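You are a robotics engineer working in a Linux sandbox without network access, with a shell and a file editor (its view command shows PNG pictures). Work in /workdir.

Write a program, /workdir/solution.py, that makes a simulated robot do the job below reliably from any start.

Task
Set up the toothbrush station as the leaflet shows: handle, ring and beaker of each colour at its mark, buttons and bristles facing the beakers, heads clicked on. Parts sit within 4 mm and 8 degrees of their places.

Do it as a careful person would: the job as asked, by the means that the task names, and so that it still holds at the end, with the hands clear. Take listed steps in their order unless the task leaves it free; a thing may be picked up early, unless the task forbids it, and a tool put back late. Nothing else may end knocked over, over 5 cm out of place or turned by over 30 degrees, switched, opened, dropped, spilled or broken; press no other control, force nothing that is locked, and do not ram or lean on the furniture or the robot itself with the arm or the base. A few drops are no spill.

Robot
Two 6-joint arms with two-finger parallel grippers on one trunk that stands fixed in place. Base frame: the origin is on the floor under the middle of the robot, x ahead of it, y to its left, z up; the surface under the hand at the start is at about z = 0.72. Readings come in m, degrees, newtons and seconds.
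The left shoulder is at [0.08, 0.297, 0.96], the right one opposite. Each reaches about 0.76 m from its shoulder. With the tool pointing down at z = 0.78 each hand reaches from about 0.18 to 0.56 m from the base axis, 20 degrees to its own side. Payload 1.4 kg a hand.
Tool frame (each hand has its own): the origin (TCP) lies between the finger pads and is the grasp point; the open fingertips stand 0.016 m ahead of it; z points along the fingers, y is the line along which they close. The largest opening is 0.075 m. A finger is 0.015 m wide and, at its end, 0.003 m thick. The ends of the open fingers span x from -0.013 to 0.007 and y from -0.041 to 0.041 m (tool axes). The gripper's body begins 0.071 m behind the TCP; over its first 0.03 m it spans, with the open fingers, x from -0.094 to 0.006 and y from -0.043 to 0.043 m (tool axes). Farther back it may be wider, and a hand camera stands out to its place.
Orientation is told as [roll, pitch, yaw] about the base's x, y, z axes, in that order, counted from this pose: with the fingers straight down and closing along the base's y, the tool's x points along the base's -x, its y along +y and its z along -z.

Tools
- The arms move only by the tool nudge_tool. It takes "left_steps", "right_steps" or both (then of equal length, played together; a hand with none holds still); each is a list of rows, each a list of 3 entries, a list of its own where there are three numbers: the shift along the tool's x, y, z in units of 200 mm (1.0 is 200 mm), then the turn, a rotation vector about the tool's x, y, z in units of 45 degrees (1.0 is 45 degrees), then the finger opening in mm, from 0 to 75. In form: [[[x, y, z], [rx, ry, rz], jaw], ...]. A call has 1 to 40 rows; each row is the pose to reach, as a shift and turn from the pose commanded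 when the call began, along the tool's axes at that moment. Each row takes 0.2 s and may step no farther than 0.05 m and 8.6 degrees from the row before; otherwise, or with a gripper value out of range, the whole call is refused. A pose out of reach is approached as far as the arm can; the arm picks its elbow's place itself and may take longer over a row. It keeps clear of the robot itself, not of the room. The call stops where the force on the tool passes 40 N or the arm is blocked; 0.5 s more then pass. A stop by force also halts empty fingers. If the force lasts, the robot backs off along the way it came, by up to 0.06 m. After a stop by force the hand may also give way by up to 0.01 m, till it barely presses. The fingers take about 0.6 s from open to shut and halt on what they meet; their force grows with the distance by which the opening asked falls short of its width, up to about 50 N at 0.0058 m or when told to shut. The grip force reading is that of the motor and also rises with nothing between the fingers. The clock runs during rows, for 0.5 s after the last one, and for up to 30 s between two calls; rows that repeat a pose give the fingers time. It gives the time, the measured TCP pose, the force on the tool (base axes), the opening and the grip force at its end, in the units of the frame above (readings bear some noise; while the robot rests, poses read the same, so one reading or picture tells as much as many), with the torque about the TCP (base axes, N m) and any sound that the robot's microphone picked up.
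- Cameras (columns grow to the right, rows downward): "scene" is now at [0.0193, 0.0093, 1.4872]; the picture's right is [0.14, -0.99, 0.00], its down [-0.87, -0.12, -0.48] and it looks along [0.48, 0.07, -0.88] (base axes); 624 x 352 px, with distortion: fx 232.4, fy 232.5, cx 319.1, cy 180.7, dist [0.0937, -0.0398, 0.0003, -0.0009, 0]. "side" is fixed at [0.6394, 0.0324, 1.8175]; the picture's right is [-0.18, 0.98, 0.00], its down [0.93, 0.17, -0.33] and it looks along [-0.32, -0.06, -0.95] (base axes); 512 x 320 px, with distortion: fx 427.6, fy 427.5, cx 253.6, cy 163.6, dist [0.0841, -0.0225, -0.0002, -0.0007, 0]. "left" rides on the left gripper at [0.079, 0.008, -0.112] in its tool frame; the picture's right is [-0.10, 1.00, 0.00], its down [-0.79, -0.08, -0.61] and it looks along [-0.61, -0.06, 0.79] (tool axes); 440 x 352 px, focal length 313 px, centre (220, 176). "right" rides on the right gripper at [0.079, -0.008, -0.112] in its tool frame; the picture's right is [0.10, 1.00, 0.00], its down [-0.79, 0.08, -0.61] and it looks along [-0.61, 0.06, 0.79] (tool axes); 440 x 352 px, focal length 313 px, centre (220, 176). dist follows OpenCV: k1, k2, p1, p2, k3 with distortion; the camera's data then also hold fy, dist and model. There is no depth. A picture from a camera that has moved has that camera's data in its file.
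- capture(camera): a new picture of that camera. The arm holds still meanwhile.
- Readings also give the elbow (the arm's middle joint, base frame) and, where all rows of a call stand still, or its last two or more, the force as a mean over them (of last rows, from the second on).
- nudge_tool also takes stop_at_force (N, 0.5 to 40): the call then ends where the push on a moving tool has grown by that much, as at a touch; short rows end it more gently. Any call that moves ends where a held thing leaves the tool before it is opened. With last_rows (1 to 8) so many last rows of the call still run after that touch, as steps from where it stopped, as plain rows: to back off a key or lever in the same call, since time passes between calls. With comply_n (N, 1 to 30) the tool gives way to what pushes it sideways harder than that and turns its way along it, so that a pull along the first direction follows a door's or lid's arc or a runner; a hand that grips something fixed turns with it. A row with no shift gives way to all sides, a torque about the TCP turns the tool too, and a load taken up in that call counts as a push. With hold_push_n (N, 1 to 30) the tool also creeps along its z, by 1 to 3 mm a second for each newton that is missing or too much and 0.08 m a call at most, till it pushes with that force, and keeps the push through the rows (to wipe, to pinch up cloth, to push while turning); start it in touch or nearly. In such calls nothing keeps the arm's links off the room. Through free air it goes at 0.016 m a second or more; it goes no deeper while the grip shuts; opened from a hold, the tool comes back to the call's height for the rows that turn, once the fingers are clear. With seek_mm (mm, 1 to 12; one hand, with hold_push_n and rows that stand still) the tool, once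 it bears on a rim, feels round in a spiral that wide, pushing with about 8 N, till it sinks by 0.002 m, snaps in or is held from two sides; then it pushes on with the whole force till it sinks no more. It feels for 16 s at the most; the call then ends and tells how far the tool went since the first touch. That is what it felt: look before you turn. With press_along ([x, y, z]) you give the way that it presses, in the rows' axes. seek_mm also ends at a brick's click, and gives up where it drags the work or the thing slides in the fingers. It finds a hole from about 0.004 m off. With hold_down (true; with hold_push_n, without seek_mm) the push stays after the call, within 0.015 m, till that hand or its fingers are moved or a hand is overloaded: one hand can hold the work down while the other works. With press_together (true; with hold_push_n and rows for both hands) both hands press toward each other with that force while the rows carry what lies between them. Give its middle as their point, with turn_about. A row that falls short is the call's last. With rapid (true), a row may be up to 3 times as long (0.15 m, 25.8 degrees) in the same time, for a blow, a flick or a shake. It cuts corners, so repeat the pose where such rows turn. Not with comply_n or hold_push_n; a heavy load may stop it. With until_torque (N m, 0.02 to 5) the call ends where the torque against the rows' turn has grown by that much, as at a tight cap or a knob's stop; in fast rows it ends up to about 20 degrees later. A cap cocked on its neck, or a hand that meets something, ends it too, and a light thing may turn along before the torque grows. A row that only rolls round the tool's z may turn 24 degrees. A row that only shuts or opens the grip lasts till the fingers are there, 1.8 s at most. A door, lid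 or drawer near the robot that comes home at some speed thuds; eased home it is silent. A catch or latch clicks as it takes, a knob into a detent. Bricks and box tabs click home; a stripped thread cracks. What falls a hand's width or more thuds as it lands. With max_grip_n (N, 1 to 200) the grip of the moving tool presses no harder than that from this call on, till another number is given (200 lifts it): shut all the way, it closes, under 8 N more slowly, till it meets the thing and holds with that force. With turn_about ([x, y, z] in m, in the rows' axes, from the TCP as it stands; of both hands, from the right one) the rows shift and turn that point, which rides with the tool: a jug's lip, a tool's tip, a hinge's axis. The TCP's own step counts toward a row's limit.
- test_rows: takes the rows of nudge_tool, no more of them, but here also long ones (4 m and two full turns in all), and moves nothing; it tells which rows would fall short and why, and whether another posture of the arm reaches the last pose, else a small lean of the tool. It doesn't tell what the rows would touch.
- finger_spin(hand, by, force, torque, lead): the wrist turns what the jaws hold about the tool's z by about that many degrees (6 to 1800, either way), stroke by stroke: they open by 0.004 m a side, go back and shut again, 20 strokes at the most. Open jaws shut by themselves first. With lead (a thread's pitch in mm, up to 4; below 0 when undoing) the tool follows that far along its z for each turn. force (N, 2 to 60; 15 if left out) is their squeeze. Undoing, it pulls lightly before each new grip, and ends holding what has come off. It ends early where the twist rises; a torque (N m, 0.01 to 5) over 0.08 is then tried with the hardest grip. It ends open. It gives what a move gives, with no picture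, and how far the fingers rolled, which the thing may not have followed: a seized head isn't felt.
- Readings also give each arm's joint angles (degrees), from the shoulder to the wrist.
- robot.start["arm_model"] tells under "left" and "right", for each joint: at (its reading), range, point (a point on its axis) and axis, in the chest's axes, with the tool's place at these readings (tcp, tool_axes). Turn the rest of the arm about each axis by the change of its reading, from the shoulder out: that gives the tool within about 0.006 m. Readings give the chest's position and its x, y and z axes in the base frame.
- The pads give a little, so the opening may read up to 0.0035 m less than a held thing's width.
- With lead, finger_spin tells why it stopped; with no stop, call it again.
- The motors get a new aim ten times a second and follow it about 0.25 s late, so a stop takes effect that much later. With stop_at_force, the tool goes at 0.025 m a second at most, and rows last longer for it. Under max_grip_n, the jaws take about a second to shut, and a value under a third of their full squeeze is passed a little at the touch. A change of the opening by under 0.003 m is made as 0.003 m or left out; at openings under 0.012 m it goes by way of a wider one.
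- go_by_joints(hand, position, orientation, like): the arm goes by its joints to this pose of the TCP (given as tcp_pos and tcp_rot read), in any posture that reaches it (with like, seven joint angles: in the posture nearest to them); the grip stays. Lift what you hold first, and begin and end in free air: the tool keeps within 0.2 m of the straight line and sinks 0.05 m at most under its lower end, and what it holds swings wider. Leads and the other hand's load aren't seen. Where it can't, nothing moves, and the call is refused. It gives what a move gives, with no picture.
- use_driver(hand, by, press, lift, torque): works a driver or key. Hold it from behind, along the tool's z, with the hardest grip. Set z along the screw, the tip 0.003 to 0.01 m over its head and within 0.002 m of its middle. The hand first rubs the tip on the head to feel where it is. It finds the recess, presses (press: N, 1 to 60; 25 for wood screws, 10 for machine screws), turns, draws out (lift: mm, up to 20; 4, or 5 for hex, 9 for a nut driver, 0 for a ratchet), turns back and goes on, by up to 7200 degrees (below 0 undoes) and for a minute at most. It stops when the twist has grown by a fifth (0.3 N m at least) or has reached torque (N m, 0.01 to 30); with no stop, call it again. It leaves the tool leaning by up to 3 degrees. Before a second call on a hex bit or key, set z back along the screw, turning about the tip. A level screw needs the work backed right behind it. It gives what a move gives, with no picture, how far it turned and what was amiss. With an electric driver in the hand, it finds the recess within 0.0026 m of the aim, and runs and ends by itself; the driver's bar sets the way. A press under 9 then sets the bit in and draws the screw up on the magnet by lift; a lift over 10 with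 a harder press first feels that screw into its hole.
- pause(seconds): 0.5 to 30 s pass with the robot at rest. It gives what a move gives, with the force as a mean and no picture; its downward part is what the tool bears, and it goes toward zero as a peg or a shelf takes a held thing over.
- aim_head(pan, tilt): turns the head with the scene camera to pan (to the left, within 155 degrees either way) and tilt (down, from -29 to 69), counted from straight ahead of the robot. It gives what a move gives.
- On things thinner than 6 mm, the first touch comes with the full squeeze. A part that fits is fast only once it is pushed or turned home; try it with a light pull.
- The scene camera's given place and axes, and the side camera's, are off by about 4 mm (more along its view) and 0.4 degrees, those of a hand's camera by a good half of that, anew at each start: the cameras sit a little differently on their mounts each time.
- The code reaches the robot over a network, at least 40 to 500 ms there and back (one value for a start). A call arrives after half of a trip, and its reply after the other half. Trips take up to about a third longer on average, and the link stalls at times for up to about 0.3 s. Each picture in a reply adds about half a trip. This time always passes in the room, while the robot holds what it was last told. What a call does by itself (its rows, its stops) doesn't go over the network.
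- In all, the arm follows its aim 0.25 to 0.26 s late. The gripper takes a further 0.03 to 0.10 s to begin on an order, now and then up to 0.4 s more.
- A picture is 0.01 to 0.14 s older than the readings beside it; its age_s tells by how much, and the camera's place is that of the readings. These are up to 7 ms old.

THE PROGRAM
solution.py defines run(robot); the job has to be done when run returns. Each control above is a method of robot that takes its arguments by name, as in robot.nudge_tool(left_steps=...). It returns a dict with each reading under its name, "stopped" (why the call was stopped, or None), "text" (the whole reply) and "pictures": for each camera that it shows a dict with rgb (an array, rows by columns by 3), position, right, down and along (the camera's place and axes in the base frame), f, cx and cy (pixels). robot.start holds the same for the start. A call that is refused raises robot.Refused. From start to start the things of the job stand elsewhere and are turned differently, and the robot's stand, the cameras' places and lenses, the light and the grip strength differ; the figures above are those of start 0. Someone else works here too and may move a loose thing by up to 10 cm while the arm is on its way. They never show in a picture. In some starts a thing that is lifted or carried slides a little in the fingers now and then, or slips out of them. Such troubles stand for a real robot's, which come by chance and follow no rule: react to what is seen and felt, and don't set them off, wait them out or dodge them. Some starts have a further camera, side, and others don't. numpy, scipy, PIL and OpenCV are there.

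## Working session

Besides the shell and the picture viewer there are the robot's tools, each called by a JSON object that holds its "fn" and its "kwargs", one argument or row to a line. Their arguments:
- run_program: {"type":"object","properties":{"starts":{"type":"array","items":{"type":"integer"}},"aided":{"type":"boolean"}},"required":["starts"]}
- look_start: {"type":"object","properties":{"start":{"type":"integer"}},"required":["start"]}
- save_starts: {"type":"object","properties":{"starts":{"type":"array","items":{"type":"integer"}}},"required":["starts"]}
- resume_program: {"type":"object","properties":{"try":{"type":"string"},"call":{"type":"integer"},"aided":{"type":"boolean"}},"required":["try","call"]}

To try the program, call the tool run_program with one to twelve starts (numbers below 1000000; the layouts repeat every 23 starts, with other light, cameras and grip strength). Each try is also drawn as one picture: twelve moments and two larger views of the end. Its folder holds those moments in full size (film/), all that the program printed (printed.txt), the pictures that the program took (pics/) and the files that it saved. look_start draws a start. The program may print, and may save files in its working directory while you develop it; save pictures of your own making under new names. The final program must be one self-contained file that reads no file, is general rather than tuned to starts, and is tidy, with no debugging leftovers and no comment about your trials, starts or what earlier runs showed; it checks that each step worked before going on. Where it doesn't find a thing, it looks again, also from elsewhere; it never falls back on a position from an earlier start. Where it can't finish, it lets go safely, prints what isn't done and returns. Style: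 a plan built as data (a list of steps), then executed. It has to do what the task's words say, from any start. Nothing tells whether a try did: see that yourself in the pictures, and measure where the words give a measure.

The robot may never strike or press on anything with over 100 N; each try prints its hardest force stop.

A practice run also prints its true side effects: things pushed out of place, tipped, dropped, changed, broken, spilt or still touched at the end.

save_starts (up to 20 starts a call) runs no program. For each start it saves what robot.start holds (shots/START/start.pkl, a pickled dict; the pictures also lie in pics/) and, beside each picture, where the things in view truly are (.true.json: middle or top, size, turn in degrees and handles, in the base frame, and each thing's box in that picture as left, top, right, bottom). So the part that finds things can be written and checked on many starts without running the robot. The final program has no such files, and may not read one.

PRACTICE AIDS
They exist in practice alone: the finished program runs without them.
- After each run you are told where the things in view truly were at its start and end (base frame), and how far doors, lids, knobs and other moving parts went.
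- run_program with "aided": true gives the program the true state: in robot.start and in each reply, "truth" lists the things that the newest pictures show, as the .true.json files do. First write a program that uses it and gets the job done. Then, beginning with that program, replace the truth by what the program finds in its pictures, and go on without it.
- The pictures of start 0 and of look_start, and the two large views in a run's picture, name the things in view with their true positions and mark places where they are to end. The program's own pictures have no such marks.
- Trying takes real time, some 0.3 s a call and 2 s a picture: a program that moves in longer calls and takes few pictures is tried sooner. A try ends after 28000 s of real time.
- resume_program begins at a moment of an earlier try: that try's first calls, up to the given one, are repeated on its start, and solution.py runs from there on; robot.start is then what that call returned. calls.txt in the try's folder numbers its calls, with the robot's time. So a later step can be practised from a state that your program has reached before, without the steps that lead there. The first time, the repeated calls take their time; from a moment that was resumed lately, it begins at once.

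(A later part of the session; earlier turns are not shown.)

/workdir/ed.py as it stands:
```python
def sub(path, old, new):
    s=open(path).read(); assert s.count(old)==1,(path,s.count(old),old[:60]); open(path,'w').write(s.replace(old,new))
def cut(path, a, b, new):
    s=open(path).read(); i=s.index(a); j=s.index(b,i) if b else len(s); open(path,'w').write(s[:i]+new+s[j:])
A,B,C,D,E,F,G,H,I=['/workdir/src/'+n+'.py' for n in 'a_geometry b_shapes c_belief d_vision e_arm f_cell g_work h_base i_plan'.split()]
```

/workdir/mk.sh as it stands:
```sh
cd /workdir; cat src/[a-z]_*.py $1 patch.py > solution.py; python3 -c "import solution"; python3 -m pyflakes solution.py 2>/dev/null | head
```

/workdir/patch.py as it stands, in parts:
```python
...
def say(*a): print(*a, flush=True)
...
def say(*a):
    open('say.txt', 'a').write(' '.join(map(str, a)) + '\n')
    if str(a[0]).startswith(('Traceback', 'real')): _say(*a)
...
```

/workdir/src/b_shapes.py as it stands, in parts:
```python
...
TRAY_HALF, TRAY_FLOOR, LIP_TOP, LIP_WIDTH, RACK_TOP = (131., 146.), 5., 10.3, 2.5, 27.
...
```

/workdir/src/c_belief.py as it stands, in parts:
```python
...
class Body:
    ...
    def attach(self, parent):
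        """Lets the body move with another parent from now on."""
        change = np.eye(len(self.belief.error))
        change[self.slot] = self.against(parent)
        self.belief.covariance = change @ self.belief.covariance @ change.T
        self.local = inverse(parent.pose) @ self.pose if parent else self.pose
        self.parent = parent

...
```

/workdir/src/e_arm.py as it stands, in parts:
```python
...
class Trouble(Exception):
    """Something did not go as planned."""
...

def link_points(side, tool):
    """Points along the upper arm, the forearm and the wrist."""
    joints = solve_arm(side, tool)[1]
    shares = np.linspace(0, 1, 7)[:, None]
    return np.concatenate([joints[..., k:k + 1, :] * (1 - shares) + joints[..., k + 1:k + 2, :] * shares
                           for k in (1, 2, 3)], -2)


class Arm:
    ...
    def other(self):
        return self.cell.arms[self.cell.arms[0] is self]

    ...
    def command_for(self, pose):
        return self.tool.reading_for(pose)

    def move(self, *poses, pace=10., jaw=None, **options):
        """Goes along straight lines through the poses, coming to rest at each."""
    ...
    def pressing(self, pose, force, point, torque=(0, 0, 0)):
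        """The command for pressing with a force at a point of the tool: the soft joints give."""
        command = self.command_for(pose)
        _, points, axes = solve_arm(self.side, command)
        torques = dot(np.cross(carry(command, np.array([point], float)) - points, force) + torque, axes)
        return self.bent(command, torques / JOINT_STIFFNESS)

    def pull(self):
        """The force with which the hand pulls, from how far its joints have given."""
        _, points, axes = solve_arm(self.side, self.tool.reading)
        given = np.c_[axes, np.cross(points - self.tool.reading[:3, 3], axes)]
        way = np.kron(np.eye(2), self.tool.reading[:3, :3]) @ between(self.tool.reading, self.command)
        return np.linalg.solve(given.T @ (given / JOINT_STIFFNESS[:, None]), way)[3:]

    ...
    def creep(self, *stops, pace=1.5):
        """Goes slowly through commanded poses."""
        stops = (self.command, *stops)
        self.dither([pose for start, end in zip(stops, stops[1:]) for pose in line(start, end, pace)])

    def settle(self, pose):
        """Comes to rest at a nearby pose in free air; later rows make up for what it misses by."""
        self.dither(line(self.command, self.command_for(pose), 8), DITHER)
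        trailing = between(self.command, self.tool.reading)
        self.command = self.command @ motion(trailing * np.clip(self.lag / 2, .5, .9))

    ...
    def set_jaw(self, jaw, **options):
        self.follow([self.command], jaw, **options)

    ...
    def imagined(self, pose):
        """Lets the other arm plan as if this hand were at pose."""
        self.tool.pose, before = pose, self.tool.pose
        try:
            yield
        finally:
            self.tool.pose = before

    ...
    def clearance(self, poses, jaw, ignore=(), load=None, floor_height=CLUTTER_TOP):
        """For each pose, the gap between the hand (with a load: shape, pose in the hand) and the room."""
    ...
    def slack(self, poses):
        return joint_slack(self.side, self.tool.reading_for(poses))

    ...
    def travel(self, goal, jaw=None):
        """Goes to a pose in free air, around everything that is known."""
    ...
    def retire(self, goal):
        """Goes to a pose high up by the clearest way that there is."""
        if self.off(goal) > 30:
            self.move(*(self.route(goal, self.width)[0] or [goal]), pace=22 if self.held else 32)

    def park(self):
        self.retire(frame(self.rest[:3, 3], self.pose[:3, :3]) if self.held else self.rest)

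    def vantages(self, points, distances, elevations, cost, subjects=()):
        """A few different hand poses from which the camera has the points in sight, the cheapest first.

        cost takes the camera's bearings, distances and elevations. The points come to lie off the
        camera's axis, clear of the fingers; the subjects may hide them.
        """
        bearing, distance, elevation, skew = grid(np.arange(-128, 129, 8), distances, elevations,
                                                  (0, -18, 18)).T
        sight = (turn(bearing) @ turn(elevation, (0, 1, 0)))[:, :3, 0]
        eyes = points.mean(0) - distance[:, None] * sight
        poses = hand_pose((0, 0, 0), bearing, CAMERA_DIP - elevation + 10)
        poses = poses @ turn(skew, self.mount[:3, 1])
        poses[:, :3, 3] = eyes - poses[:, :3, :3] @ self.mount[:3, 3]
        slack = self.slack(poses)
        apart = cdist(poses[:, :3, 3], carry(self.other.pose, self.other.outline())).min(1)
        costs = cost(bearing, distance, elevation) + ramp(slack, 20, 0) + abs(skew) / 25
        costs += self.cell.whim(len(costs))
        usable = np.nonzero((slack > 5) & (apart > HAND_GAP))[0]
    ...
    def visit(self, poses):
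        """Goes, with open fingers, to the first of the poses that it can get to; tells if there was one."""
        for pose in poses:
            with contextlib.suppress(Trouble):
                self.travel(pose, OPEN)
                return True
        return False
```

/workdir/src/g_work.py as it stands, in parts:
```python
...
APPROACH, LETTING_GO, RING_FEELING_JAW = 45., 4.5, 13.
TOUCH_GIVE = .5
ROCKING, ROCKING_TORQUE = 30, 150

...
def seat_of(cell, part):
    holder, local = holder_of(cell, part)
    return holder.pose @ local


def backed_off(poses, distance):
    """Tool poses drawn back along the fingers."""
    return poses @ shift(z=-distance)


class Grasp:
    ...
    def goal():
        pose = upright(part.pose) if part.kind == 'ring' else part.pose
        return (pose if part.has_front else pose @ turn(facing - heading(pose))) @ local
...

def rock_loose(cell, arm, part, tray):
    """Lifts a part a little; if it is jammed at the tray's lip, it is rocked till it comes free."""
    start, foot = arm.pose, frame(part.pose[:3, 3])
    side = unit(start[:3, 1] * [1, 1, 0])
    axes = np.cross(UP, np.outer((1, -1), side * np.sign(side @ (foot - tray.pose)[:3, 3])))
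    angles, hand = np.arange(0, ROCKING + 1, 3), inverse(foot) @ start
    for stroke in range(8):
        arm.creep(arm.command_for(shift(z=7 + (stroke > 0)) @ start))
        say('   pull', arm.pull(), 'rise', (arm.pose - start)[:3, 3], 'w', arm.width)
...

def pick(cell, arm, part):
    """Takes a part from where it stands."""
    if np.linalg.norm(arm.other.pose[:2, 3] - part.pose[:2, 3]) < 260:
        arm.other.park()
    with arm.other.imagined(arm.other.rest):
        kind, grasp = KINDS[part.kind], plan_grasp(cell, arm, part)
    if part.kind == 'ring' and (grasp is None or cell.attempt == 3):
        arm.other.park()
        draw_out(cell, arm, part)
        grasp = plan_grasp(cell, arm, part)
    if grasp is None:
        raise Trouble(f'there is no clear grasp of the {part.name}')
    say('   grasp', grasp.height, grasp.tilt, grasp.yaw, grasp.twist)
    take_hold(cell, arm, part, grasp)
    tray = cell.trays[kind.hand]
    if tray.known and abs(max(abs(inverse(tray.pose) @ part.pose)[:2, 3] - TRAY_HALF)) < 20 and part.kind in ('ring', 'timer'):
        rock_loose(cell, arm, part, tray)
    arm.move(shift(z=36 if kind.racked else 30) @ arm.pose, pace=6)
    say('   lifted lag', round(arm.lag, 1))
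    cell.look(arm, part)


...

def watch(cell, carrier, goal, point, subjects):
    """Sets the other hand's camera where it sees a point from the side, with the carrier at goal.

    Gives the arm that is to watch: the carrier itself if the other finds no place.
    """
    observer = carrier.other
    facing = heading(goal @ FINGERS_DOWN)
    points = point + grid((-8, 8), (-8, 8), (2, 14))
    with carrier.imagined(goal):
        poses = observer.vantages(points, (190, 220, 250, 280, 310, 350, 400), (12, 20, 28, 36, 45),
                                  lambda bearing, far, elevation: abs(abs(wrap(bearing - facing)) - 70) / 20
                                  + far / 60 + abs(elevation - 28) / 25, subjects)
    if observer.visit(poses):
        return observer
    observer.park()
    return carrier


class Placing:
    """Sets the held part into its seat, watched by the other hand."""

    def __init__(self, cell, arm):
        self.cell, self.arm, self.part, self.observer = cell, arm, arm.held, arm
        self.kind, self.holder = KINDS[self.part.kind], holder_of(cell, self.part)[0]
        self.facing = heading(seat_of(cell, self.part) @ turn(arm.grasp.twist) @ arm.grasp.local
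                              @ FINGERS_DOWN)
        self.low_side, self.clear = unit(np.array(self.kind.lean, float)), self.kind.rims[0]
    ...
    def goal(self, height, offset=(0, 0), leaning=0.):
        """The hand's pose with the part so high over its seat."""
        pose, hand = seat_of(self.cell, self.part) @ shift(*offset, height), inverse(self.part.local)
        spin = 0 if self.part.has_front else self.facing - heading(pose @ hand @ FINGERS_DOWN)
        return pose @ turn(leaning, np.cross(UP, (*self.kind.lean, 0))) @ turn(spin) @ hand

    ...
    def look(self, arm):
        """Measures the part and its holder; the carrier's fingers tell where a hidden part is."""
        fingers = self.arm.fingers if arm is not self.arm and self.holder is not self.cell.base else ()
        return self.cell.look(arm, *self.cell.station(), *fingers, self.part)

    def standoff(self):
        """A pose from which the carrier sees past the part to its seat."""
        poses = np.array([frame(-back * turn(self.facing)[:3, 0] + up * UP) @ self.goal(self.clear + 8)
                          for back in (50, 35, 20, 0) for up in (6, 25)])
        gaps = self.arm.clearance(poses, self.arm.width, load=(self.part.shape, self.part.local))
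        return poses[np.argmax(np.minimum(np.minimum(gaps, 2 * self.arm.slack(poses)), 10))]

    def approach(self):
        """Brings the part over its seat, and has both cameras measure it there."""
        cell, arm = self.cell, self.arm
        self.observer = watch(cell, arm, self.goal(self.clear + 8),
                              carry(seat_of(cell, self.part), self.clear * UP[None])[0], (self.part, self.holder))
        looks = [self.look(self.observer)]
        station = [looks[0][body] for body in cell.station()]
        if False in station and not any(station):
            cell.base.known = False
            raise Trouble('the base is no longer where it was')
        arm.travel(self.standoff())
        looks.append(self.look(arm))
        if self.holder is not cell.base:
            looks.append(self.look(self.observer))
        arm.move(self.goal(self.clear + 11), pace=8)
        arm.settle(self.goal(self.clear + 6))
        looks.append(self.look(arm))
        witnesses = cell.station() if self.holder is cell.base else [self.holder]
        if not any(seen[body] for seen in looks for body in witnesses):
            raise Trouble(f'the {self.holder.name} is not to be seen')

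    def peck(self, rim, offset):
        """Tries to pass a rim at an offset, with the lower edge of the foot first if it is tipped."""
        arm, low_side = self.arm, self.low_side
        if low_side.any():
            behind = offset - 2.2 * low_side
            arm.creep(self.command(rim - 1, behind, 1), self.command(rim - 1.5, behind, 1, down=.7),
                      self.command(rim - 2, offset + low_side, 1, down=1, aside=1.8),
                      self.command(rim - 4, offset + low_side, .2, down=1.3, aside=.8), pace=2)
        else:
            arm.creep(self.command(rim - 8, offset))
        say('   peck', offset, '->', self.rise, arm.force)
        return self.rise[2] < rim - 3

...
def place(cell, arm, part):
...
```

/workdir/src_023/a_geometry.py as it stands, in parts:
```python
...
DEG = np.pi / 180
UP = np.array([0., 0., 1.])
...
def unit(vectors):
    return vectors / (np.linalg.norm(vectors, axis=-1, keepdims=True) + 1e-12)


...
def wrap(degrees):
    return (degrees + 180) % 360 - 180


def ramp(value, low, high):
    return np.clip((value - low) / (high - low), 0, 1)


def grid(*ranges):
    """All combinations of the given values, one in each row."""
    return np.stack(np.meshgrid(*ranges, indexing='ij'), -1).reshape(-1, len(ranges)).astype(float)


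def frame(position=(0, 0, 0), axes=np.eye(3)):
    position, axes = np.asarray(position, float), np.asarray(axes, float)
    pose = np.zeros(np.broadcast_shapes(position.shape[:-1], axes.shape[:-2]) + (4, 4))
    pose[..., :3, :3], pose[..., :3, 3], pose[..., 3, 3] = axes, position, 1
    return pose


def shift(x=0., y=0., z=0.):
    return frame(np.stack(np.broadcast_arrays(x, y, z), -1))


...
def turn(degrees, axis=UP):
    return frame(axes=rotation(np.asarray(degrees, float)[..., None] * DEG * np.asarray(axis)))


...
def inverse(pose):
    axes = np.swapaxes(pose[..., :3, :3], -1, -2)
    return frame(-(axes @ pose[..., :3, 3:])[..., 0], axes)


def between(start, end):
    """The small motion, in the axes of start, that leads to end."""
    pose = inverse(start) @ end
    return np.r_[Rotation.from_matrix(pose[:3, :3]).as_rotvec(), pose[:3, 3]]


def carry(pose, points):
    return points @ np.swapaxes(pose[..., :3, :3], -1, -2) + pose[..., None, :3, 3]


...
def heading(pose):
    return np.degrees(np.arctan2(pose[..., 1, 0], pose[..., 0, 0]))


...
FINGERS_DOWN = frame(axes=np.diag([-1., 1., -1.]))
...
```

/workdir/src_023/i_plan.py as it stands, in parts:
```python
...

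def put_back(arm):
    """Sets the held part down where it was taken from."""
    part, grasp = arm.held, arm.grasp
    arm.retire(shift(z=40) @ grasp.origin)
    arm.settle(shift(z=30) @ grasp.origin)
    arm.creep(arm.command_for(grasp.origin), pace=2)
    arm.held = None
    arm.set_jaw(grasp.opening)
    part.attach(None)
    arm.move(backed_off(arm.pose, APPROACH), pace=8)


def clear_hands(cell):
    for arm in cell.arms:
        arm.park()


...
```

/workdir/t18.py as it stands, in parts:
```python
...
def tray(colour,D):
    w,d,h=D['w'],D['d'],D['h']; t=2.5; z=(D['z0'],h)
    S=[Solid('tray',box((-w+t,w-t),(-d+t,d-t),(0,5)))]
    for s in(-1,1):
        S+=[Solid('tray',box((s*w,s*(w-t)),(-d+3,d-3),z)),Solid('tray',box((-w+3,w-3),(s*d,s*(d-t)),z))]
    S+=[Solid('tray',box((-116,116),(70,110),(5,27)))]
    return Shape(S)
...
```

```bash
cd /workdir; cat > e1.py <<'EOF'
from ed import *
cut(G,'def watch(cell','class Placing','''def watch(cell, carrier, goal, point, subjects, anew=False):
    """Sets the other hand's camera where it sees a point from the side, with the carrier at goal.

    With anew it is to look from another way than it does now. Gives the arm that is to watch:
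    the carrier itself if the other finds no place.
    """
    observer = carrier.other
    facing, now = heading(goal @ FINGERS_DOWN), unit(point - observer.camera.pose[:3, 3])

    def cost(bearing, far, elevation):
        parallax = np.degrees(np.arccos(np.clip(sight_line(bearing, elevation) @ now, -1, 1)))
        return (abs(abs(wrap(bearing - facing)) - 70) / 20 + far / 60 + abs(elevation - 28) / 25
                + 5 * anew * ramp(parallax, 32, 0))

    with carrier.imagined(goal):
        poses = observer.vantages(point + grid((-8, 8), (-8, 8), (2, 14)), (190, 220, 250, 280, 310, 350, 400),
                                  (12, 20, 28, 36, 45), cost, subjects)
    if observer.visit(poses):
        return observer
    observer.park()
    return carrier


''')
sub(E,'''        sight = (turn(bearing) @ turn(elevation, (0, 1, 0)))[:, :3, 0]
''','''        sight = sight_line(bearing, elevation)
''')
sub(E,'''def link_points(side, tool):''','''def sight_line(bearing, elevation):
    """The way that a camera looks, from its bearing and its elevation over what it looks at."""
    return (turn(bearing) @ turn(elevation, (0, 1, 0)))[..., :3, 0]


def link_points(side, tool):''')
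cut(G,'    def approach(self):','    def peck(self','''    def stand_off(self, anew):
        """Sends the other hand to watch, and holds the part before its seat; gives what was seen."""
        cell, arm = self.cell, self.arm
        self.observer = watch(cell, arm, self.goal(self.clear + 8),
                              carry(seat_of(cell, self.part), self.clear * UP[None])[0],
                              (self.part, self.holder), anew)
        seen = self.look(self.observer)
        station = [seen[body] for body in cell.station()]
        if False in station and not any(station) and not anew:
            cell.base.known = False
            raise Trouble('the base is no longer where it was')
        arm.travel(self.standoff())
        return seen, self.look(arm), self.look(self.observer)

    def approach(self):
        """Brings the part over its seat, and has both measured from two sides."""
        arm, witnesses = self.arm, self.cell.station() if self.holder is self.cell.base else [self.holder]
        looks = self.stand_off(False)
        if self.kind.blind or self.cell.attempt:
            looks += self.stand_off(True)
        arm.move(self.goal(self.clear + 11), pace=8)
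        arm.settle(self.goal(self.clear + 6))
        looks += self.look(arm),
        if not any(seen[body] for seen in looks for body in witnesses):
            raise Trouble(f'the {self.holder.name} is not to be seen')

''')
sub(G,"if self.kind.blind or self.cell.attempt:","if self.part.kind in ('dispenser', 'timer') or self.cell.attempt:")
sub(G,"    def stand_off(self, anew):","    def present(self, anew):")
sub(G,"looks = self.stand_off(False)","looks = self.present(False)")
sub(G,"looks += self.stand_off(True)","looks += self.present(True)")
sub(G,"looks += self.look(arm),","looks += (self.look(arm),)")
# letting go after a failed rocking
cut(G,'def rock_loose','def pick(cell','''def let_go(arm, part, jaw):
    """Opens the fingers round a part that stands on the table or a tray, and draws them back."""
    arm.held = None
    arm.set_jaw(jaw)
    part.attach(None)
    arm.move(backed_off(arm.pose, APPROACH), pace=8)


def rock_loose(arm, part, tray):
    """Lifts a part a little; if it is jammed at the tray's lip, it is rocked till it comes free."""
    start, foot = arm.pose, frame(part.pose[:3, 3])
    side = unit(start[:3, 1] * [1, 1, 0])
    axes = np.cross(UP, np.outer((1, -1), side * np.sign(side @ (foot - tray.pose)[:3, 3])))
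    angles, hand = np.arange(0, ROCKING[part.kind] + 1, 3), inverse(foot) @ start
    for stroke in range(8):
        arm.creep(arm.command_for(shift(z=7 + (stroke > 0)) @ start))
        say('   pull', arm.pull(), 'rise', (arm.pose - start)[:3, 3], 'w', arm.width)
        if arm.pull()[2] < 1.8:
            return
        arm.set_jaw(0, max_grip_n=200)
        paths = [foot @ shift(z=1 + 13 * np.sin(angles * DEG) * (part.kind == 'timer')) @ turn(angles, axis) @ hand
                 for axis in axes[:1 + (part.kind == 'timer')]]
        counts = [np.argmin(np.r_[np.minimum(arm.slack(path), arm.clearance(path, arm.width, (tray,), None, -np.inf)), 0] > 1)
                  for path in paths]
        best = np.argmax(counts)
        path = paths[best][:max(counts[best], 1)]
        say('   rock', counts)
        out, back = ([arm.pressing(pose, 1.5 * UP, part.local[:3, 3], way * ROCKING_TORQUE * axes[best])
                      for pose in path[::way]] for way in (1, -1))
        arm.creep(*out, pace=8)
        say('   out', between(foot, arm.pose @ inverse(hand)) / ([DEG] * 3 + [1] * 3), arm.pull(), arm.width)
        arm.creep(*back, pace=8)
        say('   back', between(foot, arm.pose @ inverse(hand)) / ([DEG] * 3 + [1] * 3), arm.pull(), arm.width)
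    arm.creep(arm.command_for(start))
    raise Trouble(f'the {part.name} is stuck in the tray')


''')
sub(G,"ROCKING, ROCKING_TORQUE = 30, 150","ROCKING, ROCKING_TORQUE = dict(ring=12, timer=30), 150")
sub(G,'''    if tray.known and abs(max(abs(inverse(tray.pose) @ part.pose)[:2, 3] - TRAY_HALF)) < 20 and part.kind in ('ring', 'timer'):
        rock_loose(cell, arm, part, tray)
''','''    to_lip = max(abs(inverse(tray.pose) @ part.pose)[:2, 3] - TRAY_HALF)
    if tray.known and abs(to_lip) < 20 and part.kind in ROCKING:
        try:
            rock_loose(arm, part, tray)
        except Trouble:
            let_go(arm, part, grasp.opening)
            raise
''')
cut(I,'def put_back','def clear_hands','''def put_back(arm):
    """Sets the held part down where it was taken from."""
    part, grasp = arm.held, arm.grasp
    arm.other.park()
    arm.retire(shift(z=40) @ grasp.origin)
    arm.settle(shift(z=30) @ grasp.origin)
    arm.creep(arm.command_for(grasp.origin), pace=2)
    let_go(arm, part, grasp.opening)


''')
EOF
python3 e1.py; grep -n "def ramp" -A4 src/a_geometry.py; sh mk.sh
```

```text
41:def ramp(value, low, high):
42-    return np.clip((value - low) / (high - low), 0, 1)
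43-
44-
45-def grid(*ranges):
```

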